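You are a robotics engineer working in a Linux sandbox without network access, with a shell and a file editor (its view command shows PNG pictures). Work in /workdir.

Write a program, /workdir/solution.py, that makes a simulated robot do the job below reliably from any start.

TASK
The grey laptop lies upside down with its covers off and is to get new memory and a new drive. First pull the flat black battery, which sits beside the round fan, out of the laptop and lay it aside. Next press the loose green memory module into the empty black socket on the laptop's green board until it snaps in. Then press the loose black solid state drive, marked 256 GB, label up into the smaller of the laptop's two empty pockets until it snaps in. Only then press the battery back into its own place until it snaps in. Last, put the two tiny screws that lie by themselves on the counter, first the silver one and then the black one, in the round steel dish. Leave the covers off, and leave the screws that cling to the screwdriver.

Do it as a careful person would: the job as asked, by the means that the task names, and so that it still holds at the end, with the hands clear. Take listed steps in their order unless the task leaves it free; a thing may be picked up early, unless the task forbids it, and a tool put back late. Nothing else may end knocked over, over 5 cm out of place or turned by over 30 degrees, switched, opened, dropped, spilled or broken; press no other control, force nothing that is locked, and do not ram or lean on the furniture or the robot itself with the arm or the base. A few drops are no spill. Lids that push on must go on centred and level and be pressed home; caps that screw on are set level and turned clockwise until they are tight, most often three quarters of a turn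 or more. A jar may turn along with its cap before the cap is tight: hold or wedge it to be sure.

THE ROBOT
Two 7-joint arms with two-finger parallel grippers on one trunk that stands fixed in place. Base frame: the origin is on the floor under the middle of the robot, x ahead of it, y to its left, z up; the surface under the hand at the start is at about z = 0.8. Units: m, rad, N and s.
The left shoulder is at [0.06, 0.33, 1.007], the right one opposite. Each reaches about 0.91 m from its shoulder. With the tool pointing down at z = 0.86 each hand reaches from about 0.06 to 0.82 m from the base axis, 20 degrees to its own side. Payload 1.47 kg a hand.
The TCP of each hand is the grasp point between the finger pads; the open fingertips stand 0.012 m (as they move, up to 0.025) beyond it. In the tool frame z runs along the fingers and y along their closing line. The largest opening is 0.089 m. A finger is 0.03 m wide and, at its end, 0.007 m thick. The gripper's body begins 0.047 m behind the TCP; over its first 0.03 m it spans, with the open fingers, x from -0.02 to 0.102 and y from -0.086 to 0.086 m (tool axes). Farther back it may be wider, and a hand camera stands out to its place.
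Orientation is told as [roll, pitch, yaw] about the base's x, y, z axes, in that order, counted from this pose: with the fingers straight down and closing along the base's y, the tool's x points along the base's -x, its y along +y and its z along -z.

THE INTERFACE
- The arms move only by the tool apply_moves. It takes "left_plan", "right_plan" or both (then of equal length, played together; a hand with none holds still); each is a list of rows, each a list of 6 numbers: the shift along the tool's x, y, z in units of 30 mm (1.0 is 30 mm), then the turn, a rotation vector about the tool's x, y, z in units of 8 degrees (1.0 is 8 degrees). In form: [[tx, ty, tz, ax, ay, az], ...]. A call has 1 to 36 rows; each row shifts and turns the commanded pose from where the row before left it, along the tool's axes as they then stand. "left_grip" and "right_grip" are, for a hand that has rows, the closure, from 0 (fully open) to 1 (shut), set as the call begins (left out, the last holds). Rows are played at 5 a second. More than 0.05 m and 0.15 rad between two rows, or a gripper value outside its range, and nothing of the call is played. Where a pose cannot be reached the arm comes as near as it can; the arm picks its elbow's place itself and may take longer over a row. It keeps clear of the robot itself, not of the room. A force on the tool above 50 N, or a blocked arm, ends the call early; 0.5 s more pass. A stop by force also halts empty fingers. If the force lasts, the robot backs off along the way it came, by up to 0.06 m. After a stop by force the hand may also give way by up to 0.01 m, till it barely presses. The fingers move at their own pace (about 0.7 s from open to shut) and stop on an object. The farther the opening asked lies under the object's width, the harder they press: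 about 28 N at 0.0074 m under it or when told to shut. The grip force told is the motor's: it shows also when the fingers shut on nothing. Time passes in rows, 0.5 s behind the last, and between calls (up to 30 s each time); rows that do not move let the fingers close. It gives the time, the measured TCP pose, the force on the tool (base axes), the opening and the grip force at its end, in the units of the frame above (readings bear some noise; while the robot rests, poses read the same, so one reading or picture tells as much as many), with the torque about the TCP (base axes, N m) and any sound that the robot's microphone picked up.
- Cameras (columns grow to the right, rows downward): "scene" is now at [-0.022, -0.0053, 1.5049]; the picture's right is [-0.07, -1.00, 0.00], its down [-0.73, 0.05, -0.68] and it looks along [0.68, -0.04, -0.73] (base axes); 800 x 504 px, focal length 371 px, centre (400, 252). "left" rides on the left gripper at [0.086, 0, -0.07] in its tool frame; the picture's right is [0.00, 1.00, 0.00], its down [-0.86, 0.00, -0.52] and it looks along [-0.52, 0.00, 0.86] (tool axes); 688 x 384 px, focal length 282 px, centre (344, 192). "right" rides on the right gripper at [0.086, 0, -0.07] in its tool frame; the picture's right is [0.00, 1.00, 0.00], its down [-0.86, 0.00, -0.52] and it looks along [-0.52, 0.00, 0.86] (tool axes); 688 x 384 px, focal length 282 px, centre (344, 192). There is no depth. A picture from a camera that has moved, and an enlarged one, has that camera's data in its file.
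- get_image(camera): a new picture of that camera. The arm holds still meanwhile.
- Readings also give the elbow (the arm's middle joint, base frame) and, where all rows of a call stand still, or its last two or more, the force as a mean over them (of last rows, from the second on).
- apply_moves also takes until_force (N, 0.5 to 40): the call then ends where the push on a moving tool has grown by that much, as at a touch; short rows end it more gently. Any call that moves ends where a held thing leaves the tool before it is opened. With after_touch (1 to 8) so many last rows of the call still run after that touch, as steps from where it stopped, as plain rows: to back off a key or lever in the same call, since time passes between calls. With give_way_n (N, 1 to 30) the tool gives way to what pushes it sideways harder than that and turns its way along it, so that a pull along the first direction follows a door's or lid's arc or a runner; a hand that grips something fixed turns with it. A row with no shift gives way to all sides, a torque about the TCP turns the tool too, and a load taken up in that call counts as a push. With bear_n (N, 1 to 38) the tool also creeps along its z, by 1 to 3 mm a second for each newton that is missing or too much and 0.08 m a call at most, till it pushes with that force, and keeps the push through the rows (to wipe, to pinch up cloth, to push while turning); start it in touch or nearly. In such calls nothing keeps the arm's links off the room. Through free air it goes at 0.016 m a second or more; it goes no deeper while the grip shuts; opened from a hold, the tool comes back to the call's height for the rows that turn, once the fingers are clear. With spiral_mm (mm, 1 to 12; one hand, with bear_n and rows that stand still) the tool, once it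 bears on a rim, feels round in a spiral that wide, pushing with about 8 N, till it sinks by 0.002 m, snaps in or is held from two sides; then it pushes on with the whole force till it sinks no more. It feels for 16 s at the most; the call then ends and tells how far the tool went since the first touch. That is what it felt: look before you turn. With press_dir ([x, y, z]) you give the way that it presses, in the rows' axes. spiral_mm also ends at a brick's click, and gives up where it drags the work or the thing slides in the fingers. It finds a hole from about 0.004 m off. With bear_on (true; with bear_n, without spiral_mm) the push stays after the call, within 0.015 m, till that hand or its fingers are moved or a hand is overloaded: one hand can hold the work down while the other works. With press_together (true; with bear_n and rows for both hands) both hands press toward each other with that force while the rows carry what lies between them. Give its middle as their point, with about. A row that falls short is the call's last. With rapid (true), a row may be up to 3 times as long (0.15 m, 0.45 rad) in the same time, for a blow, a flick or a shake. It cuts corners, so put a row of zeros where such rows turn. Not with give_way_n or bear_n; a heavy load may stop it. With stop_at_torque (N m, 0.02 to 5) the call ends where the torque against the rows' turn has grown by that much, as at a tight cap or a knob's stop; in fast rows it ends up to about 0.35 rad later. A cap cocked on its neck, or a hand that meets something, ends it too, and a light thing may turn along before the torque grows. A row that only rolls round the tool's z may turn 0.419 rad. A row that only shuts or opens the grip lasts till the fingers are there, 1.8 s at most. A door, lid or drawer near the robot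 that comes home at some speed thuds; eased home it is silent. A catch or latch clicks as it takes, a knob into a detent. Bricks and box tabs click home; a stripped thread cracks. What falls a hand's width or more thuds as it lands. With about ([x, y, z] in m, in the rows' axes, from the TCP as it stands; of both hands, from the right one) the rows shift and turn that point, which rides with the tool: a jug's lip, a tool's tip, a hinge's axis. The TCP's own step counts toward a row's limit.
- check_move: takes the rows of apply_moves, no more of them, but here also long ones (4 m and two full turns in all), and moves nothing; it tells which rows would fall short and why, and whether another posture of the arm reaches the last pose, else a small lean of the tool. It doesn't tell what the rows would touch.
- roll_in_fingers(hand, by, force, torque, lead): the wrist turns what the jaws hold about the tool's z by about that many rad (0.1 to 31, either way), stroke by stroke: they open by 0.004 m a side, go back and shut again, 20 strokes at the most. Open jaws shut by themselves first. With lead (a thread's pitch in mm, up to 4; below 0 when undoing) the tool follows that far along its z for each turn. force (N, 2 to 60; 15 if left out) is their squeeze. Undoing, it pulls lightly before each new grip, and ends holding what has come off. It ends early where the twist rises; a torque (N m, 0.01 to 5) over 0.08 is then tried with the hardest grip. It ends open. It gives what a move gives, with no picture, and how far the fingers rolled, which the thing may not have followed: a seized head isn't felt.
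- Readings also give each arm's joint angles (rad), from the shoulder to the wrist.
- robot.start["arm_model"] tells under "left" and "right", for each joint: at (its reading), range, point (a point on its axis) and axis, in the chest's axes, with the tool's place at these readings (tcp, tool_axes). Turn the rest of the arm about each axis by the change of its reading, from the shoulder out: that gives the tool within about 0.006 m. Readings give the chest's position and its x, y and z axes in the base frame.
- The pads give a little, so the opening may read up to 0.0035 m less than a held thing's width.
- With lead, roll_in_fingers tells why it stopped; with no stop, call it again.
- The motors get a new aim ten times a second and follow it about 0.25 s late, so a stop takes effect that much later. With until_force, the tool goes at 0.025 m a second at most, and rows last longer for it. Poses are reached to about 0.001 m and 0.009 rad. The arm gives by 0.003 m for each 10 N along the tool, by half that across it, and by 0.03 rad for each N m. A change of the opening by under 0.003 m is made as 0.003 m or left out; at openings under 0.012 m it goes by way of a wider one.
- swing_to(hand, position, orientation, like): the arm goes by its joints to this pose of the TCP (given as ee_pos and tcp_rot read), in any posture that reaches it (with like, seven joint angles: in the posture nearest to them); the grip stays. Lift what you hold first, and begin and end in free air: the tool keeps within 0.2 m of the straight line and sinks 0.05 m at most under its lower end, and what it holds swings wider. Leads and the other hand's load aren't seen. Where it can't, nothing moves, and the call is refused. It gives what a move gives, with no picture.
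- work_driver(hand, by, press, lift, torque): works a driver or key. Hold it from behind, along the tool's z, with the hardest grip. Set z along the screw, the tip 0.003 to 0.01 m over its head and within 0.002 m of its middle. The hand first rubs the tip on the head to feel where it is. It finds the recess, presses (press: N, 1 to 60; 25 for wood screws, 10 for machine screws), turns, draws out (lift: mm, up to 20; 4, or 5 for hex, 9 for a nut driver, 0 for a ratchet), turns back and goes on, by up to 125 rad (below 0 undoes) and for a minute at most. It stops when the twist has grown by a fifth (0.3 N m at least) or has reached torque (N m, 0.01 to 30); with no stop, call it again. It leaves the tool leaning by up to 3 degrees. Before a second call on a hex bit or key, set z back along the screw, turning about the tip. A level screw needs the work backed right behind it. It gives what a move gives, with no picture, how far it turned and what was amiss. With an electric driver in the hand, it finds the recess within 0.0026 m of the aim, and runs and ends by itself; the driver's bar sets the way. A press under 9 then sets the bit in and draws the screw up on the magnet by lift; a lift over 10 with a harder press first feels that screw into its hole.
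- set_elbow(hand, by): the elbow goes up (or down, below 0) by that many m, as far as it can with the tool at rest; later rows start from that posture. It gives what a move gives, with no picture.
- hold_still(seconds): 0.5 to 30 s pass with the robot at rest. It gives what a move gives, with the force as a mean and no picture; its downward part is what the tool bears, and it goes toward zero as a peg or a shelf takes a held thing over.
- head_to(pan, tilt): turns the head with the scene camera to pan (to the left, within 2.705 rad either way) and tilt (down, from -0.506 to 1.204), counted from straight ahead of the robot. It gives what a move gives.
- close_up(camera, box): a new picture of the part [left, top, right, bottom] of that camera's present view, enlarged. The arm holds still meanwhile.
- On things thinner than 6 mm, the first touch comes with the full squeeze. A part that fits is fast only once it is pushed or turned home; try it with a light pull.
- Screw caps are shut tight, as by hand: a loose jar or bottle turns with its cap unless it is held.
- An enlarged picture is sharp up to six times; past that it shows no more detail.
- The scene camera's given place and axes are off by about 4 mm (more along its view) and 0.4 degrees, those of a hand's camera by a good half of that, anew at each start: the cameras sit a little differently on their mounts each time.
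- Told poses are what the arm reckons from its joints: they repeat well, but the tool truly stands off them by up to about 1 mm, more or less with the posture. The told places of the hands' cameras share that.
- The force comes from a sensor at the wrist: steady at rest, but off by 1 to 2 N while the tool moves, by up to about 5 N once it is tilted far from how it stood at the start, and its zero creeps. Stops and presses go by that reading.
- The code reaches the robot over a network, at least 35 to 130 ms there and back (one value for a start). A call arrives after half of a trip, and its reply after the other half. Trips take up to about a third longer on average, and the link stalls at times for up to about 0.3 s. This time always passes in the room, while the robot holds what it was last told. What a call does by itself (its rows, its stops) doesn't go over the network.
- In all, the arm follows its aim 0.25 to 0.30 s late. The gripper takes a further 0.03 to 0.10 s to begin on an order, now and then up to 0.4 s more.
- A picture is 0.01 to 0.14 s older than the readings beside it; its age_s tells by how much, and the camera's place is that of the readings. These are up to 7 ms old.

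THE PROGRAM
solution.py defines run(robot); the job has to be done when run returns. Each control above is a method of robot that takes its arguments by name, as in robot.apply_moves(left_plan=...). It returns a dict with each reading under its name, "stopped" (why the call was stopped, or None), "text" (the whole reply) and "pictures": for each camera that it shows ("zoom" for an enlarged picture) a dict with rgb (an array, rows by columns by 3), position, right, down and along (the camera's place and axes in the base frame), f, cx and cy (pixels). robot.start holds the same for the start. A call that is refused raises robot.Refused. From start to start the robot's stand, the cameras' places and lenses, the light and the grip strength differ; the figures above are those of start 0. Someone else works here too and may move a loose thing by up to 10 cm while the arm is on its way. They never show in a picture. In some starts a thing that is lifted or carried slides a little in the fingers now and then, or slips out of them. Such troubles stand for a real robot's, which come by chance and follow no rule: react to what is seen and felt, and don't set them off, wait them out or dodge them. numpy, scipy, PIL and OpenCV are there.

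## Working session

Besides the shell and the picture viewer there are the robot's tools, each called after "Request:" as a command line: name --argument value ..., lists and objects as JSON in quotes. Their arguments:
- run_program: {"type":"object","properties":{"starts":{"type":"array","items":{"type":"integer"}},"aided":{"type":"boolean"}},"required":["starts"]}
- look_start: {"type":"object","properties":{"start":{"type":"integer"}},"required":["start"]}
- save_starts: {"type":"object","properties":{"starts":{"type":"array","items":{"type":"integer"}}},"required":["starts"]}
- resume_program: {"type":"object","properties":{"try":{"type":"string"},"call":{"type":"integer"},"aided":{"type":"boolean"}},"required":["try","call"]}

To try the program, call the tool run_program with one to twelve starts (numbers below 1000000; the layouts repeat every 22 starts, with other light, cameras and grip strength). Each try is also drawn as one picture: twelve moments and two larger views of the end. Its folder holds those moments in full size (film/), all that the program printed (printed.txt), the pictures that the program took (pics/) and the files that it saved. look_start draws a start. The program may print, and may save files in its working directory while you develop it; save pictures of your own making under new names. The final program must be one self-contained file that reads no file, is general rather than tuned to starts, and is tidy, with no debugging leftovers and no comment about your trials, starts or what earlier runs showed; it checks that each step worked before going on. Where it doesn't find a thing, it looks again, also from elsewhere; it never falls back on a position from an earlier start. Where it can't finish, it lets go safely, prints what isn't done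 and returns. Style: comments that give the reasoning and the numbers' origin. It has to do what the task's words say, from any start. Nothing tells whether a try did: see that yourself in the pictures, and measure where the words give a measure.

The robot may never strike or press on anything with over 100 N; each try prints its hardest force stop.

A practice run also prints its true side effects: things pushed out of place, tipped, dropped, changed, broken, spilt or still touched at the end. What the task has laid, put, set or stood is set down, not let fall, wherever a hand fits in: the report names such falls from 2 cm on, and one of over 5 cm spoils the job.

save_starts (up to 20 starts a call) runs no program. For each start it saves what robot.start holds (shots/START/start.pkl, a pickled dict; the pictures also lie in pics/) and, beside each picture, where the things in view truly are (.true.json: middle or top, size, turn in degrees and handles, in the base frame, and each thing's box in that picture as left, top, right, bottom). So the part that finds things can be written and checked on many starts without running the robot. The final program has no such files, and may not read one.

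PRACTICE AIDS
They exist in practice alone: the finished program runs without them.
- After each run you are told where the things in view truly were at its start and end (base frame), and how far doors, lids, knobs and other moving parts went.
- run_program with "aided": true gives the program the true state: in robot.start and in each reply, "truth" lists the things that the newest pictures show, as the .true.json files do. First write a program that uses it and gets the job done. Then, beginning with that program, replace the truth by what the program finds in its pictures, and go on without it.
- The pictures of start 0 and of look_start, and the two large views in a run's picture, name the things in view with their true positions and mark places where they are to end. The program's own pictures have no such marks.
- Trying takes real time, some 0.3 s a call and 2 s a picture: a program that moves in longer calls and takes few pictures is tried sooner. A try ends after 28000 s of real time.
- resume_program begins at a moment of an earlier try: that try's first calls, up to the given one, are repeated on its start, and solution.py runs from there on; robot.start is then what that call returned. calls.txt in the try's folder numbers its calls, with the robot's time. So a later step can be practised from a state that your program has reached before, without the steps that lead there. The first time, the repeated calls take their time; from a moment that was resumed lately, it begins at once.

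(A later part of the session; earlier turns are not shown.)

```bash
cd /workdir && ls && ls runs | tail -30 && wc -l src/*
```

```text
__pycache__
backup
dev
pics
runs
shots
solution.py
src
start0
012_start105
012_start106
012_start107
012_start108
012_start109
012_start110
013_start110
014_start110
015_start110
016_start110
017_start110
018_start111
018_start112
018_start113
018_start114
018_start115
018_start116
018_start117
018_start118
018_start119
018_start120
018_start121
018_start122
019_start119
020_start112
020_start116
020_start117
020_start119
020_start120
020_start122
   83 src/1_geometry.py
  221 src/2_pictures.py
  100 src/3_things.py
  171 src/4_robot.py
  233 src/5_bench.py
  450 src/6_job.py
 1258 total
```

```bash
cd /workdir && cat src/6_job.py
```

```text
# ------------------------------------------------------------------ handling

class Job(Bench):
    """The steps of the job. Each begins by looking, so it can be taken again after any trouble."""

    def __init__(self, robot):
        super().__init__(robot)
        self.held, self.held_width, self.in_hand = None, 0.0, np.eye(4)
        self.screws, self.in_dish = [], []

    @staticmethod
    def lower(arm, hand, gap, beyond, touch=2.0):
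        """Lines up this gap over a pose, then sinks at 2.5 mm/s; tells whether it touched.

        The arm stops 0.25 s late, which at that speed adds little more than 1 N.
        """
        arm.move(raised(hand, gap), pace=0.01, within=0.5 * MM)
        return arm.shift(-(gap + beyond) * UP, pace=0.5 * MM, touch=touch)

    def hold(self, arm, thing):
        self.holder, self.held, self.held_width = arm, thing, arm.opening

    def holds(self):
        """Empty fingers close by 8 mm on a part and shut on a screw, whose shank reads 2 mm."""
        return self.holder is not None and self.holder.opening > max(self.held_width - 6 * MM, MM)

    def check_hold(self):
        if not self.holds():
            raise Trouble("the fingers are empty")

    def let_go(self):
        """Opens by 4 mm a side, which no neighbour is nearer than, and lifts the hand clear."""
        arm, self.holder = self.holder, None
        arm.grip(arm.opening + 8 * MM)
        arm.shift(0.03 * UP, pace=0.008)

    # -- the battery, the memory module and the drive

    def seat_of(self, part):
        return self.laptop.place @ part.seat

    def off_seat(self, part):
        """How far the part's worst corner lies beside its seat, and how far above it."""
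        corners = part.size * [(x, y, 0) for x in (-0.5, 0.5) for y in (-0.5, 0.5)]
        offsets = apply(inv(self.seat_of(part)) @ part.place, corners) - corners
        return norm(offsets[:, :2], axis=1).max(), offsets[:, 2].max()

    def lies_on_seat(self, part):
        """Until it is pressed, a part rests on its catches, up to 3 mm high."""
        beside, above = self.off_seat(part)
        return beside < 4 * MM and above < 5 * MM

    def snapped(self):
        return self.link.heard.rfind("snap") > self.link.heard.rfind("pop")

    def glance(self, arm, part, guess):
        """Measures a part from where the hand is, between or under its fingers."""
        view = arm.picture(position_of(guess), part.span, with_fingers=True)
        place = self.sight(part, view, guess)
        if place is None:
            raise Trouble(f"the {part.name} is not where it should be")
        part.place = place

    def glance_at_laptop(self, arm):
        """Measures the laptop again, for it creeps when pressed; a strip of its board will do."""
        view = arm.picture(position_of(self.laptop.place), 0.25, with_fingers=True)
        place = self.sight(self.laptop, view, self.laptop.place, size=0, may_tilt=False, least_seen=0.1)
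        if place is None or norm(position_of(place) - position_of(self.laptop.place)) > 4 * MM:
            hand = arm.pose
            self.find(self.laptop)
            self.go(arm, hand)
        else:
            self.laptop.place = place

    def choose_grip(self, part, destination, rank):
        """The arm, width and grip to take a part with: the best for rank 0, then each in turn."""
        choices = []
        for width, grip in part.grips():
            # The open fingers' outer corners: 4.5 mm of play and 7.5 mm of finger a side.
            fingers = [(x, side * (width / 2 + 0.012), 0) for x in (-0.012, 0.012) for side in (-1, 1)]
            if self.room(position_of(part.place)) > 0 > self.room(apply(part.place @ grip, fingers)).min():
                continue
            ways = []
            for way in (grip, grip @ turned(np.pi)):
                hands = [part.place @ way, destination @ way]
                # The camera's housing stands out 0.1 m and has to point away from a helping hand.
                if self.steadier and apart(apply(hands[0], (-0.1, 0, 0)), self.steadier.tips) < 0.1:
                    continue
                ways += [(max(map(arm.strain, hands)), arm, width, way) for arm in self.arms
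                         if arm is not self.steadier and all(map(arm.reaches, hands))
                         and arm.underside(hands[0]) > self.counter + CASE_TOP + 5 * MM]
            if ways:
                choices.append(min(ways, key=lambda way: way[0])[1:])
        if not choices:
            raise Trouble(f"no hand can get at the {part.name}")
        return choices[rank % len(choices)]

    def take(self, part, destination):
        """Grips a part that has just been found and lifts it free."""
        part.misses += 1
        arm, width, grip = self.choose_grip(part, destination, part.misses - 1)
        opening = width + 9 * MM
        self.go(arm, part.place @ grip @ pose(0.035 * UP), opening)
        self.glance(arm, part, part.place)
        hand, at_rest = part.place @ grip, arm.force[2]
        # The tips sink by this much as they close. On the counter they feel for its surface,
        # so as to catch a thin card's edge without pinching the soft mat under it.
        sink = finger_reach(width) - finger_reach(opening)
        on_counter = part.place[2, 3] - part.size[2] < self.counter + 4 * MM
        spare = part.size[2] - part.bite if on_counter else 0
        arm.move(hand @ pose(part.bite * UP), pace=0.01, within=0.5 * MM)
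        depth = part.bite + (sink + spare + 3 * MM if on_counter else 0)
        if arm.shift(-depth * hand[:3, 2], pace=0.5 * MM, touch=2):
            height = (inv(hand) @ arm.pose)[2, 3] + sink + spare
            if height > part.bite - MM:
                raise Trouble(f"a finger lands on something beside the {part.name}")
            hand = hand @ pose(height * UP)
        arm.move(hand, pace=0.003, within=0.5 * MM)
        # 8 mm under the width gives the full squeeze, and empty fingers stay off the surface.
        if abs(arm.grip(width - 8 * MM) - width) > 3 * MM:
            raise Trouble(f"the fingers miss the {part.name}")
        part.misses = 0
        self.hold(arm, part)
        self.in_hand = inv(arm.pose) @ part.place
        # A seat lets go at 35 N at the most; both arms together give by 40 mm under that pull.
        rise, pull = 0.0, 0.0
        while pull < 36 and rise < (0.045 if pull > 4 else 0.015):
            arm.shift(5 * MM * UP, pace=0.003)
            rise, pull = rise + 5 * MM, at_rest - arm.force[2]
        if pull > 4:
            arm.shift(-rise * UP, pace=0.003)
            self.let_go()
            raise Trouble(f"the {part.name} does not come free")
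        self.check_hold()

    def carry(self, part, destination):
        """Carries the held part low and level to over a place, and sees how it now sits."""
        arm = self.holder
        here = position_of(arm.pose @ self.in_hand)
        way = np.linspace(here, position_of(destination), 20)
        by_dish = apart(way, position_of(self.dish.place)).min() < DISH_RADIUS + 0.075
        level = (DISH_TOP if by_dish else CASE_TOP) + 8 * MM + part.size[2]
        for point, yaw in [(here, yaw_of(arm.pose @ self.in_hand)), (way[-1], yaw_of(destination))]:
            arm.move(pose(self.at_level(point, level), (0, 0, yaw)) @ inv(self.in_hand), pace=0.02)
        self.check_hold()
        self.glance(arm, part, arm.pose @ self.in_hand)
        self.in_hand = inv(arm.pose) @ part.place

    def set_down(self, part, destination, highest):
        """Lowers the held part till it touches, at most so high over the place, and lets go."""
        arm, hand = self.holder, destination @ inv(self.in_hand)
        touched = self.lower(arm, hand, highest + 2 * MM, 5 * MM)
        if not touched or arm.pose[2, 3] - hand[2, 3] > highest:
            raise Trouble(f"the {part.name} does not come to rest at the height of its place")
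        part.place = destination
        self.let_go()
        self.glance(arm, part, destination)

    def touch_down(self, arm, tips, opening=0.0):
        """Rests the fingertips, posed like that, on what lies there."""
        hand = tips @ pose(finger_reach(opening) * UP)
        if norm(position_of(arm.pose) - position_of(hand)) > 0.06:
            self.go(arm, raised(hand, 0.025))
        arm.move(raised(hand, 0.025))
        arm.grip(opening)
        # A tilt brings a finger's corner, 12 mm from its middle, down first.
        if not self.lower(arm, hand, 3 * MM + 0.012 * tilt_of(hand), 6 * MM):
            raise Trouble("the fingers find nothing to press on")

    def slide(self, arm, part):
        """Drags a part toward its seat, by 30 mm at the most, with a fingertip on each half of it."""
        part.misses += 1
        self.touch_down(arm, min(part.place, part.place @ turned(np.pi), key=arm.strain), part.size[1] / 2)
        start, seat = levelled(part.place), self.seat_of(part)
        way = (position_of(seat) - position_of(start)) * (1, 1, 0)
        end = pose(position_of(start) + way * min(1, 0.03 / (norm(way) + MM)), angles_of(seat))
        # 2.5 mm more bear on it with about 4 N.
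        arm.shift(-2.5 * MM * UP)
        arm.glide(end @ inv(start) @ arm.pose, pace=MM)
        arm.shift(0.03 * UP, pace=0.008)
        self.glance(arm, part, end)
        self.glance_at_laptop(arm)

    def press_home(self, arm, part):
        """Presses a part that lies on its seat till it snaps; push fits take 35 N at the most.

        A step of 1.5 mm adds about 3 N. Under load the arm springs outward and would shove the
        laptop along, so each step also takes back the drift and yields 0.3 mm to each newton
        from the side.
        """
        part.misses += 1
        self.touch_down(arm, pose(apply(part.place, (part.press_x, 0, 0)), (0, 0, yaw_of(arm.pose))))
        anchor, total = position_of(arm.pose), np.zeros(3)
        while not self.snapped() and arm.force[2] < 37 and total[2] > -0.03:
            sideways = 0.7 * (anchor - position_of(arm.pose)) + 0.3 * MM * arm.force
            step = np.array([*np.clip(sideways[:2], -1.5 * MM, 1.5 * MM), -1.5 * MM])
            arm.shift(step)
            total += step
        arm.shift(-total, pace=0.004)
        arm.shift(0.025 * UP)
        arm.grip(0.08)
        self.glance(arm, part, self.seat_of(part))
        self.glance_at_laptop(arm)

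    def steady_laptop(self):
        """Rests one hand on the laptop, which weighs less than the battery's catch holds."""
        spot = apply(self.laptop.place, STEADYING_SPOT)
        toward = position_of(self.battery.place) - spot
        arm = min(self.arms, key=lambda arm: arm.shoulder @ toward)
        # Its camera points away from the battery, and it leans away to leave the other hand room.
        self.touch_down(arm, pose(spot, (0, -0.3, np.arctan2(toward[1], toward[0]))))
        self.steadier = arm

    def take_battery_out(self):
        battery = self.battery
        if self.holder is None:
            self.find(self.laptop)
            if battery.place is None:
                battery.place = self.seat_of(battery)
            self.find(battery)
            if self.lies_on_seat(battery):
                self.steady_laptop()
            arm = self.other(self.steadier) if self.steadier else self.nearer(position_of(battery.place))
            self.take(battery, self.free_place(battery, arm))
        if self.steadier:
            self.steadier.shift(0.05 * UP, pace=0.01)
        aside = self.free_place(battery, self.holder)
        self.carry(battery, aside)
        # From here on the place counts as taken, by the battery or by what kept it from lying flat.
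        grid, corners = self.chart
        corners[apart(grid.points(), position_of(aside)) < 0.03] = np.nan
        self.set_down(battery, aside, highest=5 * MM)
        self.steadier = None

    def fit_in(self, part):
        if self.holder is None:
            self.find(self.laptop)
            self.find(part)
            if self.snapped() and self.lies_on_seat(part):
                return
            # Close to its seat a part leaves the fingers little room and is slid there;
            # from farther off it is lifted. After three misses the other way gets its turn.
            close, other_way = self.off_seat(part)[0] < 12 * MM, part.misses // 3 % 2
            if close == other_way or self.off_case(position_of(part.place)) > 0:
                self.take(part, self.seat_of(part))
        arm = self.holder or self.nearer(position_of(part.place))
        if self.holder is not None:
            self.carry(part, self.seat_of(part))
            self.glance_at_laptop(arm)
            # The drive's pocket has no room for fingers: they meet its walls 8 mm over the seat.
            self.set_down(part, self.seat_of(part), highest=(10 if part is self.drive else 5) * MM)
        for _ in range(2):
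            if not self.snapped() and self.off_seat(part)[0] > 2.5 * MM:
                self.slide(arm, part)
        if not self.lies_on_seat(part):
            raise Trouble(f"the {part.name} lies beside its seat")
        if not self.snapped():
            self.press_home(arm, part)
        if not (self.snapped() and self.lies_on_seat(part)):
            raise Trouble(f"the {part.name} has not snapped in")

    # -- the screws

    def tell_screws_apart(self):
        """Finds both loose screws; the silver one is about twice as bright as the black one."""
        self.screws = []
        for screw in self.loose_screws(self.chart, self.screws):
            self.screws.append(screw)
            if len(self.screws) == 2:
                self.screws.sort(key=lambda screw: -screw.brightness)
                self.in_dish = self.screws_in_dish()
                return
        self.find(self.dish)
        self.chart = self.chart_area(*self.work_area(), distance=0.26)
        raise Trouble("fewer than two loose screws are to be seen")

    def find_screw(self, screw):
        """Looks for a screw where it was, around there, then all over; tells whether it is found."""
        others = [other for other in self.screws if other is not screw]
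        found = self.room(screw.point) > 0 and self.screw_at(screw.point)
        for area, distance in [((screw.point, np.array([0.24, 0.24])), 0.24), (self.work_area(), 0.32)]:
            found = found or next(self.loose_screws(self.chart_area(*area, distance), others), None)
        if found:
            screw.point = found.point
        return bool(found)

    def pose_in_dish(self, arm):
        """The hand pose for setting a screw on the dish's floor, or None if it is out of reach."""
        middle = self.at_level(position_of(self.dish.place), DISH_FLOOR)
        # 25 mm from the middle the fingers clear the wall; they keep 28 mm from the other screw.
        points = [middle + apply(turned(angle), (0.025, 0, 0)) for angle in np.arange(12) * np.pi / 6]
        free = [point for point in points if all(apart(point, screw) > 0.028 for screw in self.in_dish)]
        return arm.leaning_to(min(free or points, key=lambda point: apart(point, arm.shoulder)))

    def pinch(self, screw):
        """Picks a screw off the counter, with the fingers turned to where they have room."""
        opening = 17 * MM
        fingers = [(x, y, 0) for x in (-0.013, 0, 0.013) for y in (-0.022, 0, 0.022)]
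        # Where room is short, the screw is taken 8 mm off the fingers' middle, near their edge.
        hands = [pose(self.at_level(screw.point, finger_reach(opening)), (0, 0, yaw)) @ pose((x, 0, 0))
                 for yaw in yaw_of(self.laptop.place) + np.arange(8) * np.pi / 4 for x in (0, 8 * MM, -8 * MM)]

        def cost(way):
            arm, hand = way
            room = min(self.room(apply(hand, fingers)).min(), 0.01)
            return arm.strain(hand) - 50 * room + 20 * apart(position_of(hand), screw.point)

        ways = sorted(((arm, hand) for arm in self.arms for hand in hands
                       if arm.reaches(hand) and self.pose_in_dish(arm) is not None), key=cost)[:4]
        if not ways:
            raise Trouble("no hand reaches both the screw and the dish")
        arm, hand = ways[screw.misses % len(ways)]
        screw.misses += 1
        self.go(arm, raised(hand, 0.035), opening)
        # The mat adds 2 mm to the counter; a touch any higher is on the screw or on something else.
        if not self.lower(arm, hand, 10 * MM, 4 * MM) or arm.tips[2] > self.counter + 4 * MM:
            raise Trouble("the fingers do not come down on the counter beside the screw")
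        # Just off the surface they close without dragging the mat.
        arm.shift(0.8 * MM * UP)
        if not MM < arm.grip(0) < 9 * MM:
            raise Trouble("the fingers miss the screw")
        self.hold(arm, screw)
        screw.misses, screw.lifted = 0, True
        arm.move(raised(hand, DISH_TOP + 3 * MM), pace=0.008)
        self.check_hold()

    def way_round(self, start, end):
        """The shortest way that keeps beside the laptop, where a lost screw could do harm."""
        corners = [apply(self.laptop.place, (*(CASE_MIDDLE + (CASE_SIZE / 2 + 0.045) * side), 0))
                   for side in [(1, 1), (1, -1)]]
        ways = [[start, *via, end] for via in [[], corners[:1], corners[1:], corners, corners[::-1]]]
        margin = min(0.02, self.off_case(start) - 2 * MM, self.off_case(end) - 2 * MM)
        return next((way for way in ways
                     if self.off_case(np.linspace(way[:-1], way[1:], 30)).min() > margin), ways[0])[1:]

    def set_in_dish(self, screw):
        arm = self.holder
        for point in self.way_round(arm.tips, position_of(self.dish.place))[:-1]:
            hand = arm.leaning_to(self.at_level(point, DISH_TOP + 3 * MM))
            if hand is not None:
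                arm.move(hand, pace=0.02)
        for _ in range(2):
            hand, expected = self.pose_in_dish(arm), self.dish.place
            if hand is None:
                raise Trouble("the dish is out of reach")
            # The screw's end and a leaning finger's corner hang up to 7 mm under the tips' middle.
            over = raised(hand, DISH_TOP - DISH_FLOOR + 12 * MM)
            away = self.at_level(arm.tips, 0) - self.at_level(position_of(expected), 0)
            if norm(away) > DISH_RADIUS + 0.05:
                arm.move(pose(away / norm(away) * 0.1 - 9 * MM * UP) @ over, pace=0.02)
            arm.travel(over, over[2, 3], pace=0.02)
            self.check_hold()
            place = self.sight(self.dish, arm.picture(position_of(expected), 0.3, with_fingers=True), expected)
            if place is not None and apart(position_of(place), position_of(expected)) < 10 * MM:
                break
            self.find(self.dish)
            self.in_dish = [apply(self.dish.place @ inv(expected), point) for point in self.in_dish]
        if not self.lower(arm, hand, 12 * MM, 5 * MM) or arm.pose[2, 3] > hand[2, 3] + 10 * MM:
            raise Trouble("the fingers do not come down on the floor of the dish")
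        screw.point, screw.released = arm.tips, self.holds()
        self.let_go()

    def has_arrived(self, screw):
        """Whether the dish shows one screw more than before, or one where this one was let go."""
        points = self.screws_in_dish()
        arrived = len(points) > len(self.in_dish) or (
            screw.released and any(apart(point, screw.point) < 12 * MM for point in points))
        if arrived:
            self.in_dish = points
        return arrived

    def clear_away(self, number):
        screw = self.screws[number]
        if self.holder is None:
            if screw.lifted and self.has_arrived(screw):
                return
            if not self.find_screw(screw):
                if not screw.released:
                    raise Trouble("the screw is nowhere to be seen")
                # Let go on the dish's floor and nowhere on the counter, it is lost in the sheen.
                self.in_dish.append(screw.point)
                return
            self.pinch(screw)
        self.set_in_dish(screw)
        if not self.has_arrived(screw):
            raise Trouble("the screw does not show in the dish")

    # -- after trouble

    def recover(self):
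        """Notes where a thing left the fingers, and lifts the hands off whatever they touch."""
        if self.holder is not None and not self.holds():
            if isinstance(self.held, Screw):
                self.held.point = self.holder.tips
            else:
                last = self.holder.pose @ self.in_hand
                self.held.place = pose(self.at_level(position_of(last), self.held.level), (0, 0, yaw_of(last)))
            self.holder = None
        self.steadier = None
        for arm in self.arms:
            rise = self.counter + DISH_TOP + 3 * MM - arm.tips[2]
            if rise > 0:
                if arm is not self.holder and arm.force[2] < 3:
                    arm.grip(arm.opening + 9 * MM)
                arm.shift(rise * UP, pace=0.008)

    def persist(self, step, tries=10):
        """Takes a step till it has worked; the last trouble is passed on."""
        self.link.heard = ""
        for left in reversed(range(tries)):
            try:
                return step()
            except Trouble:
                self.recover()
                if not left:
                    raise

    def finish(self):
        """Sets down whatever is still held, right under the hand, and takes the hands away."""
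        if self.holder is not None:
            self.holder.shift((self.counter - self.holder.tips[2]) * UP, pace=MM, touch=3)
            self.let_go()
        for arm in self.arms:
            self.park(arm)


def run(robot):
    job = Job(robot)
    steps = [
        ("find the laptop and the dish", job.survey),
        ("take the battery out", job.take_battery_out),
        ("fit the memory module", lambda: job.fit_in(job.module)),
        ("fit the drive", lambda: job.fit_in(job.drive)),
        ("put the battery back", lambda: job.fit_in(job.battery)),
        ("find the two screws", job.tell_screws_apart),
        ("put the silver screw in the dish", lambda: job.clear_away(0)),
        ("put the black screw in the dish", lambda: job.clear_away(1)),
    ]
    try:
        while steps:
            job.persist(steps[0][1])
            steps.pop(0)
        print("All steps are done.")
    except Trouble as trouble:
        print(f"Stopped, as {trouble}. Not done: {'; '.join(name for name, _ in steps)}.")
    try:
        job.persist(job.finish, tries=2)
    except Trouble as trouble:
        print(f"The hands are not back at rest, as {trouble}.")
```

```bash
cd /workdir && cat src/1_geometry.py src/2_pictures.py src/3_things.py
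```

```text
"""Fits new memory and a new drive into an opened laptop and clears two screws away."""
import cv2
import numpy as np
from numpy.linalg import inv, norm
from scipy.optimize import least_squares
from scipy.spatial.transform import Rotation

MM = 0.001
UP = np.array([0.0, 0.0, 1.0])


class Trouble(Exception):
    """A step did not work; the text says what was seen or felt."""


# ------------------------------------------------------------------ geometry

def pose(position=(0, 0, 0), angles=(0, 0, 0)):
    """The 4 x 4 transform of a position and of roll, pitch and yaw."""
    transform = np.eye(4)
    transform[:3, :3] = Rotation.from_euler("xyz", angles).as_matrix()
    transform[:3, 3] = position
    return transform


def position_of(transform):
    return transform[:3, 3].copy()


def angles_of(transform):
    return Rotation.from_matrix(transform[:3, :3]).as_euler("xyz")


def yaw_of(transform):
    return angles_of(transform)[2]


def tilt_of(transform):
    return np.arccos(np.clip(transform[2, 2], -1, 1))


def turned(yaw):
    return pose(angles=(0, 0, yaw))


def raised(transform, height):
    return pose(height * UP) @ transform


def levelled(transform):
    return pose(position_of(transform), (0, 0, yaw_of(transform)))


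def apply(transform, points):
    return np.asarray(points, float) @ transform[:3, :3].T + transform[:3, 3]


def wrapped(angle):
    return (angle + np.pi) % (2 * np.pi) - np.pi


def apart(one, other):
    """The distance of two points as seen from above."""
    return norm((np.asarray(one) - other)[..., :2], axis=-1)


class Grid:
    """Square cells around the origin of a plane; rows run along its x, columns along its y."""

    def __init__(self, plane, size, step):
        self.plane, self.step = plane, step
        self.shape = tuple(2 * int(side / step / 2) + 1 for side in np.broadcast_to(size, 2))
        self.corner = -step * (np.array(self.shape) // 2)

    def offsets(self):
        return self.corner[:, None, None] + self.step * np.indices(self.shape)

    def points(self):
        return apply(self.plane, np.dstack([*self.offsets(), np.zeros(self.shape)]))

    def point(self, cell):
        return apply(self.plane, [*(self.corner + self.step * np.array(cell)), 0])


# ------------------------------------------------------------------ pictures

def blur(image, sigma):
    return cv2.GaussianBlur(image, (0, 0), sigma)


def peak(image):
    return np.unravel_index(np.argmax(image), image.shape)


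def ring(inner, outer, step):
    """A mask of the cells between two radii."""
    return np.uint8(abs(norm(Grid(pose(), 2 * outer, step).offsets(), axis=0) * 2 - outer - inner)
                    <= outer - inner)


def tones(colours):
    """Brightness and hue; hue counts double, as the board is hardly brighter than its case."""
    return cv2.cvtColor(colours, cv2.COLOR_RGB2YCrCb) * np.float32([1, 2, 2])


def edges(colours, sharpness, spread):
    """The structure tensor: the strength of edges, and cosine and sine of twice their direction."""
    along_x, along_y = np.gradient(blur(tones(colours), sharpness), axis=(0, 1))
    xx, xy, yy = (blur(np.einsum("ijk,ijk->ij", one, other), spread) for one, other in
                  [(along_x, along_x), (along_x, along_y), (along_y, along_y)])
    return np.array([xx + yy, xx - yy, 2 * xy])


class View:
    """A picture with the pose of its camera; mount corrects the pose that is told."""

    def __init__(self, picture, mount=np.eye(4), hidden_below=np.inf):
        axes = np.column_stack([picture["right"], picture["down"], picture["along"]])
        self.told = pose(picture["position"])
        self.told[:3, :3] = Rotation.from_matrix(axes).as_matrix()
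        self.camera = self.told @ mount
        self.focal = picture["f"]
        # The told centre counts from the picture's edge, OpenCV from the middle of a pixel.
        self.lens = np.array([[self.focal, 0, picture["cx"] - 0.5],
                              [0, self.focal, picture["cy"] - 0.5], [0, 0, 1]])
        rows = min(len(picture["rgb"]), picture["cy"] + self.focal * hidden_below)
        self.rgb = np.ascontiguousarray(picture["rgb"][:max(int(rows), 2)], np.uint8)

    def flatten(self, grid):
        """The colour of each cell of the grid, and whether the cell is in the picture."""
        cells = np.array([[0, grid.step, grid.corner[0]], [grid.step, 0, grid.corner[1]],
                          [0, 0, 0], [0, 0, 1]])
        to_camera = inv(self.camera) @ grid.plane
        to_pixels = self.lens @ (to_camera @ cells)[:3]

        def warp(image):
            return cv2.warpPerspective(image, to_pixels, grid.shape[::-1],
                                       flags=cv2.INTER_LINEAR | cv2.WARP_INVERSE_MAP)

        # Cells wider than a pixel would alias, so the picture is smoothed to their size first.
        pixels_per_cell = grid.step * self.focal / max(inv(to_camera)[2, 3], 0.1)
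        colours = blur(np.float32(self.rgb), 0.4 * pixels_per_cell)
        return warp(colours), warp(np.ones(colours.shape[:2], np.float32)) > 0.999


def relief(colours, seen):
    """Edges and spots, with the contrast evened out.

    Light, shadows, glare and colour cast vary slowly across a picture and drop out.
    Contrast under about 4 grey levels is grain and stays weak.
    """
    seen = np.float32(seen)

    def smooth(image, sigma):
        weight = blur(seen, sigma)[..., None] + 1e-6
        return blur(image * seen[..., None], sigma).reshape(image.shape) / weight

    detail = smooth(tones(colours), 0.8) - smooth(tones(colours), 3.5)
    contrast = smooth((detail ** 2).sum(2, keepdims=True), 5)
    return seen[..., None] * detail / np.sqrt(contrast + 4 ** 2)


class Face:
    """The flat top of a thing: at first a sketch of it, later its own photograph."""

    CELL = 0.2 * MM

    def __init__(self, size, ground, patches, coarse, flat=None):
        """All in mm: patches are (x from, x to, y from, y to, colour) on the ground colour;
        coarse is the cell in which they still show; flat is the part in one plane."""
        self.size, self.coarse = np.array(size) * MM, coarse * MM
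        self.flat = np.array(flat or size) * MM
        x, y = Grid(pose(), self.size, self.CELL).offsets() / MM
        self.colours = np.full((*x.shape, 3), ground, np.float32)
        for x0, x1, y0, y1, colour in patches:
            self.colours[(x0 <= x) & (x <= x1) & (y0 <= y) & (y <= y1)] = colour
        self.photographed, self.smoothed = False, {}

    def learn(self, view, place):
        if not self.photographed:
            colours, seen = view.flatten(Grid(place, self.size, self.CELL))
            self.colours[seen], self.photographed, self.smoothed = colours[seen], True, {}

    def pattern(self, grid):
        """The relief that a grid shows whose plane is given in the face's own frame."""
        if grid.step not in self.smoothed:
            self.smoothed = {grid.step: blur(self.colours, 0.4 * grid.step / self.CELL)}
        points = grid.points()[..., :2]
        cells = np.float32(points / self.CELL + np.array(self.colours.shape[:2]) // 2)
        colours = cv2.remap(self.smoothed[grid.step], cells[..., 1], cells[..., 0],
                            cv2.INTER_LINEAR, borderMode=cv2.BORDER_REPLICATE)
        return relief(colours, (abs(points) <= self.size / 2).all(2))

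    def search(self, view, plane, size, turn=np.pi):
        """The likeliest pose within an area of that size on a plane, turned by that much at most."""
        span = norm(self.size)
        area = Grid(plane, size + span, self.coarse)
        scene = relief(*view.flatten(area))
        finds = []
        # Steps of 0.13 rad leave the corners two or three cells off, which fit() pulls in.
        for yaw in 0.13 * np.arange(-round(turn / 0.13), round(turn / 0.13) + 1):
            pattern = self.pattern(Grid(turned(-yaw), span, self.coarse))
            scores = cv2.matchTemplate(scene, pattern, cv2.TM_CCORR) / (pattern ** 2).sum()
            place = plane @ turned(yaw)
            place[:3, 3] = area.point(np.add(peak(scores), len(pattern) // 2))
            finds.append((scores.max(), place))
        return max(finds, key=lambda find: find[0])[1]

    def fit(self, view, place, may_tilt=True, least_seen=0.6):
        """Refines a pose by Gauss-Newton steps on ever finer cells; gives it with its correlation."""
        free = [0, 1, 2, 3, 4, 5] if may_tilt and self.photographed else [0, 1, 2, 5]
        pixel = norm(position_of(view.camera) - position_of(place)) / view.focal
        finest = max(1.2 * pixel, (0.3 if self.photographed else 0.5) * MM)
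        for step in np.geomspace(self.coarse, min(finest, self.coarse), 4):
            x, y = Grid(pose(), self.flat, step).offsets()[..., None]
            pattern = self.pattern(Grid(pose(), self.flat, step))
            along_x, along_y = np.gradient(pattern, step, axis=(0, 1))
            # Seen from the eye, a point that rises moves away from the eye's foot.
            eye = position_of(inv(place) @ view.camera)
            rise = (along_x * (x - eye[0]) + along_y * (y - eye[1])) / eye[2]
            slopes = np.stack([along_x, along_y, rise, rise * y, -rise * x,
                               along_y * x - along_x * y], -1)[..., free]
            for _ in range(20):
                colours, seen = view.flatten(Grid(place, self.flat, step))
                if seen.mean() < least_seen:
                    return place, 0.0
                shown, wanted = relief(colours, seen)[seen].ravel(), pattern[seen].ravel()
                score = shown @ wanted / (norm(shown) * norm(wanted) + 1e-6)
                rows = slopes[seen].reshape(-1, len(free))
                change = np.zeros(6)
                change[free] = np.linalg.pinv(rows.T @ rows) @ (rows.T @ (score * wanted - shown))
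                # What the pattern does not explain weakens the pull, hence the gain.
                change /= max(score, 0.5)
                place = place @ pose(change[:3], np.clip(change[3:], -0.1, 0.1))
                if norm(change[:3]) + norm(change[3:]) * norm(self.flat) / 2 < 0.1 * step:
                    break
        return place, score


class Rim:
    """The circle that a shiny dish keeps whatever it mirrors; it is sought like a Face."""

    def __init__(self, radius):
        self.radius = radius

    def learn(self, view, place):
        """Reflections change with the view, so there is nothing to keep."""

    def best_circle(self, view, grid):
        """The centre around which edges run most truly, and the share of the circle that they cover."""
        colours, seen = view.flatten(grid)
        strength, cosine, sine = edges(colours, 0.8, 0.8)
        weight = cv2.erode(np.uint8(seen), np.ones((7, 7))) / (strength + 3 ** 2)
        x, y = Grid(pose(), 2.2 * self.radius, grid.step).offsets()
        band, angle = np.exp(-0.5 * ((np.hypot(x, y) - self.radius) / grid.step) ** 2), np.arctan2(y, x)
        scores = sum(cv2.filter2D(part * weight, -1, band * wave(2 * angle) / band.sum(),
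                                  borderType=cv2.BORDER_CONSTANT)
                     for part, wave in [(cosine, np.cos), (sine, np.sin)])
        return pose(grid.point(peak(scores))), scores.max()

    def search(self, view, plane, size, turn=None):
        return self.best_circle(view, Grid(plane, size + 2 * self.radius, 2 * MM))[0]

    def fit(self, view, place, may_tilt=None, least_seen=None):
        return self.best_circle(view, Grid(place, 2.4 * self.radius, MM))


def corner_map(views, grid):
    """How strongly each cell shows a corner or spot in all its views (NaN with under three).

    The counter is glass. What lies under it shifts from view to view, so only what lies on the
    grid's plane is left in the minimum; straight edges such as the frame's drop out too.
    """
    least, count = np.full(grid.shape, np.inf, np.float32), np.zeros(grid.shape, int)
    for view in views:
        colours, seen = view.flatten(grid)
        seen = cv2.erode(np.uint8(seen), ring(0, 5 * MM, grid.step)) > 0
        strength, cosine, sine = edges(colours, 0.5 * MM / grid.step, 2 * MM / grid.step)
        corners = np.sqrt(np.maximum(strength - np.hypot(cosine, sine), 0)) * MM / grid.step
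        least[seen] = np.minimum(least, corners)[seen]
        count += seen
    return np.where(count >= 3, least, np.nan)


def lone_speck(views, point):
    """Position and brightness of a screw-sized thing by itself near the point, or None."""
    step = 0.4 * MM
    grid = Grid(pose(point), 44 * MM, step)
    radius = norm(grid.offsets(), axis=0)
    # With the rows laid along any straight edges behind it, the rows' medians take those out.
    _, cosine, sine = sum(edges(view.flatten(grid)[0], 1, 1)[:, radius > 7 * MM].mean(1) for view in views)
    grid.plane = pose(point, (0, 0, np.arctan2(sine, cosine) / 2))
    patches = [blur(tones(view.flatten(grid)[0]), 1) for view in views]
    slopes = [np.gradient(patch - np.median(patch, 1, keepdims=True), axis=(0, 1)) for patch in patches]
    detail = np.min([np.sqrt(blur(np.square(slope).sum((0, 3)), 3)) for slope in slopes], 0)
    middle = grid.point(peak(blur(detail, 3) * (radius < 6 * MM)))
    radius = apart(grid.points(), middle)
    # A screw is 7 mm long. Detail beyond it means a corner of something larger, or a cluster
    # like the one on the screwdriver; under 2.5 grey levels a cell it is grain.
    core, around = radius < 2 * MM, (8 * MM < radius) & (radius < 15 * MM)
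    if detail[core].mean() < max(2.5, 1.8 * detail[around].max()):
        return None
    return middle, np.median([patch[core, 0].mean() for patch in patches])


# ------------------------------------------------------------------ the things
# Sizes and markings are measured on the things, with x across and y along each of them.
# The laptop's frame is the middle of its board, x from the socket toward the battery.
# A part's frame is the middle of its top, turned the way it sits in the laptop.

BLACK, GREY, PRINT, WHITE = (50, 50, 50), (85, 85, 88), (160, 160, 160), (230, 230, 230)
TEAL, GREEN, GOLD, CREAM = (55, 125, 110), (55, 120, 80), (170, 155, 65), (200, 198, 155)

# Heights over the counter.
BOARD_LEVEL, CASE_TOP, DISH_FLOOR, DISH_TOP, SCREW_MIDDLE = np.array([15, 23, 15.5, 43, 3.5]) * MM
CASE_MIDDLE, CASE_SIZE = np.array([44.3, 69.2]) * MM, np.array([246, 344]) * MM
# Bare floor of the larger pocket, as near to the battery as a second hand finds room.
STEADYING_SPOT = np.array([94, 129, -2]) * MM
DISH_RADIUS, DISH_FLOOR_RADIUS = 73 * MM, 55 * MM


class Thing:
    """What a thing looks like and where it was last seen."""

    def __init__(self, name, face, level, span, enough):
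        """level: of its face over the counter; span: what a close look has to take in;
        enough: the least score of its face that counts, midway from chance to a true match."""
        self.name, self.face, self.level, self.span, self.enough = name, face, level, span, enough
        self.place = None


class Part(Thing):
    """A thing that snaps into the laptop; all in mm."""

    def __init__(self, name, face, size, seat, bite, axis=0, grip_x=0, press_x=0):
        """bite: how far the fingertips reach under its top; axis: the side that they close on
        to seat it; grip_x and press_x: how far off its middle they hold it and press it."""
        # It is sought 8 mm up, midway between lying on the counter and lying in the laptop.
        super().__init__(name, face, (size[2] + 8) * MM, (size[0] + 45) * MM, enough=0.6)
        self.size, self.seat, self.bite = np.array(size) * MM, pose(np.array(seat) * MM), bite * MM
        self.axis, self.grip_x, self.press_x = axis, grip_x * MM, press_x * MM
        self.misses = 0

    def grips(self):
        """The widths and hand poses by which it can be held, the best first."""
        sides = [(0, (0, share * self.size[1])) for share in (0, 0.22, -0.22)]
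        ends = [(1, (self.grip_x, 0))] if self.axis == 1 else []
        return [(self.size[axis], pose((*offset, finger_reach(self.size[axis]) - self.bite),
                                       (0, 0, (1 - axis) * np.pi / 2)))
                for axis, offset in ends + sides]


class Screw:
    def __init__(self, point, brightness):
        self.point, self.brightness = point, brightness
        self.misses, self.lifted, self.released = 0, False, False


def the_laptop():
    # The sketch leaves out the board's many specks and tracks, so it scores low.
    face = Face((130, 190), GREY, [
        (-60.3, 60.3, -90.3, 90.3, TEAL),
        (-43.8, -25.7, -17, 35.3, BLACK), (-55.5, -49.5, -26.5, 45, BLACK),     # socket
        (-15.5, 4.5, -71.8, -59.3, BLACK), (-3.6, 12.5, -28.6, -12.5, BLACK),   # chips
        (-10.8, -0.8, 49.2, 59.4, BLACK), (25, 39, 57.2, 71.3, BLACK),
        (23.4, 49.6, 3.2, 35.4, PRINT)], coarse=4)                              # heat spreader
    return Thing("laptop", face, BOARD_LEVEL, span=0.15, enough=0.24)


def the_battery():
    small_print = [(x, x + 1.7, y, 46.3, PRINT) for x, y in
                   [(-19.5, -45.2), (-15.8, -45.9), (-12.2, -39.6), (-8.5, -41.2), (-4.7, -40.8)]]
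    ratings = [(2.4, 7, y0, y1, PRINT) for y0, y1 in [(-28.5, -10.1), (-6.1, 23.5), (27, 45.2)]]
    title = [(13.4, 18.5, -9.1, 19.9, PRINT), (13.4, 18.5, 23, 45.4, PRINT)]
    face = Face((52, 107), BLACK, small_print + ratings + title, coarse=1.6)
    return Part("battery", face, size=(56, 110, 8.5), seat=(93.3, 26.6, 6.7), bite=5)


def the_module():
    # The label and the chips stand 1.4 mm over the green card, so only they are fitted.
    face = Face((30, 67), GREEN, [
        (-15, -12, -32, 32, GOLD), (-6, 8, -29.5, 29.5, BLACK), (-5.5, 7.5, -22, 22, WHITE),
        (1, 6.4, -19.9, -2.4, PRINT), (-3.7, -0.9, -19, -2.2, PRINT),
        (3, 5.6, 1, 20, PRINT), (-3.2, -0.7, 3, 20, PRINT)], coarse=1.3, flat=(19, 64))
    # It is held by its ends, away from the contacts and from the socket's bar.
    return Part("memory module", face, size=(30, 67.6, 4), seat=(-33.3, 9.1, 6.3), bite=3.4,
                axis=1, grip_x=3)


def the_drive():
    small_print = [(x, x + 1.7, y, 39.2, PRINT) for x, y in
                   [(-24.7, 4.1), (-20.9, 11.4), (-16.9, 5.3), (-13, 3.5)]]
    face = Face((65, 95), BLACK, small_print + [
        (-26.3, -10.3, -32.9, -4.5, WHITE), (-22.1, -12.6, -28.8, -7.9, PRINT),     # bar code
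        (-0.3, 26.2, -34.7, -5.4, CREAM),                                           # sticker
        (0.5, 13.6, 16, 37.5, PRINT), (0.5, 13.6, -1.7, 12, PRINT),                 # 256 GB
        (-6.6, -3.1, -10.6, 38.2, PRINT), (18.4, 22.4, 1, 38.5, PRINT)], coarse=2.2)
    # Its pocket is at the laptop's very edge; a push farther in cannot tip the laptop.
    return Part("drive", face, size=(70, 100, 7), seat=(-33.9, 153.8, 5), bite=4.5, press_x=8)


def the_dish():
    return Thing("dish", Rim(DISH_RADIUS), DISH_TOP, span=0.2, enough=0.45)
```

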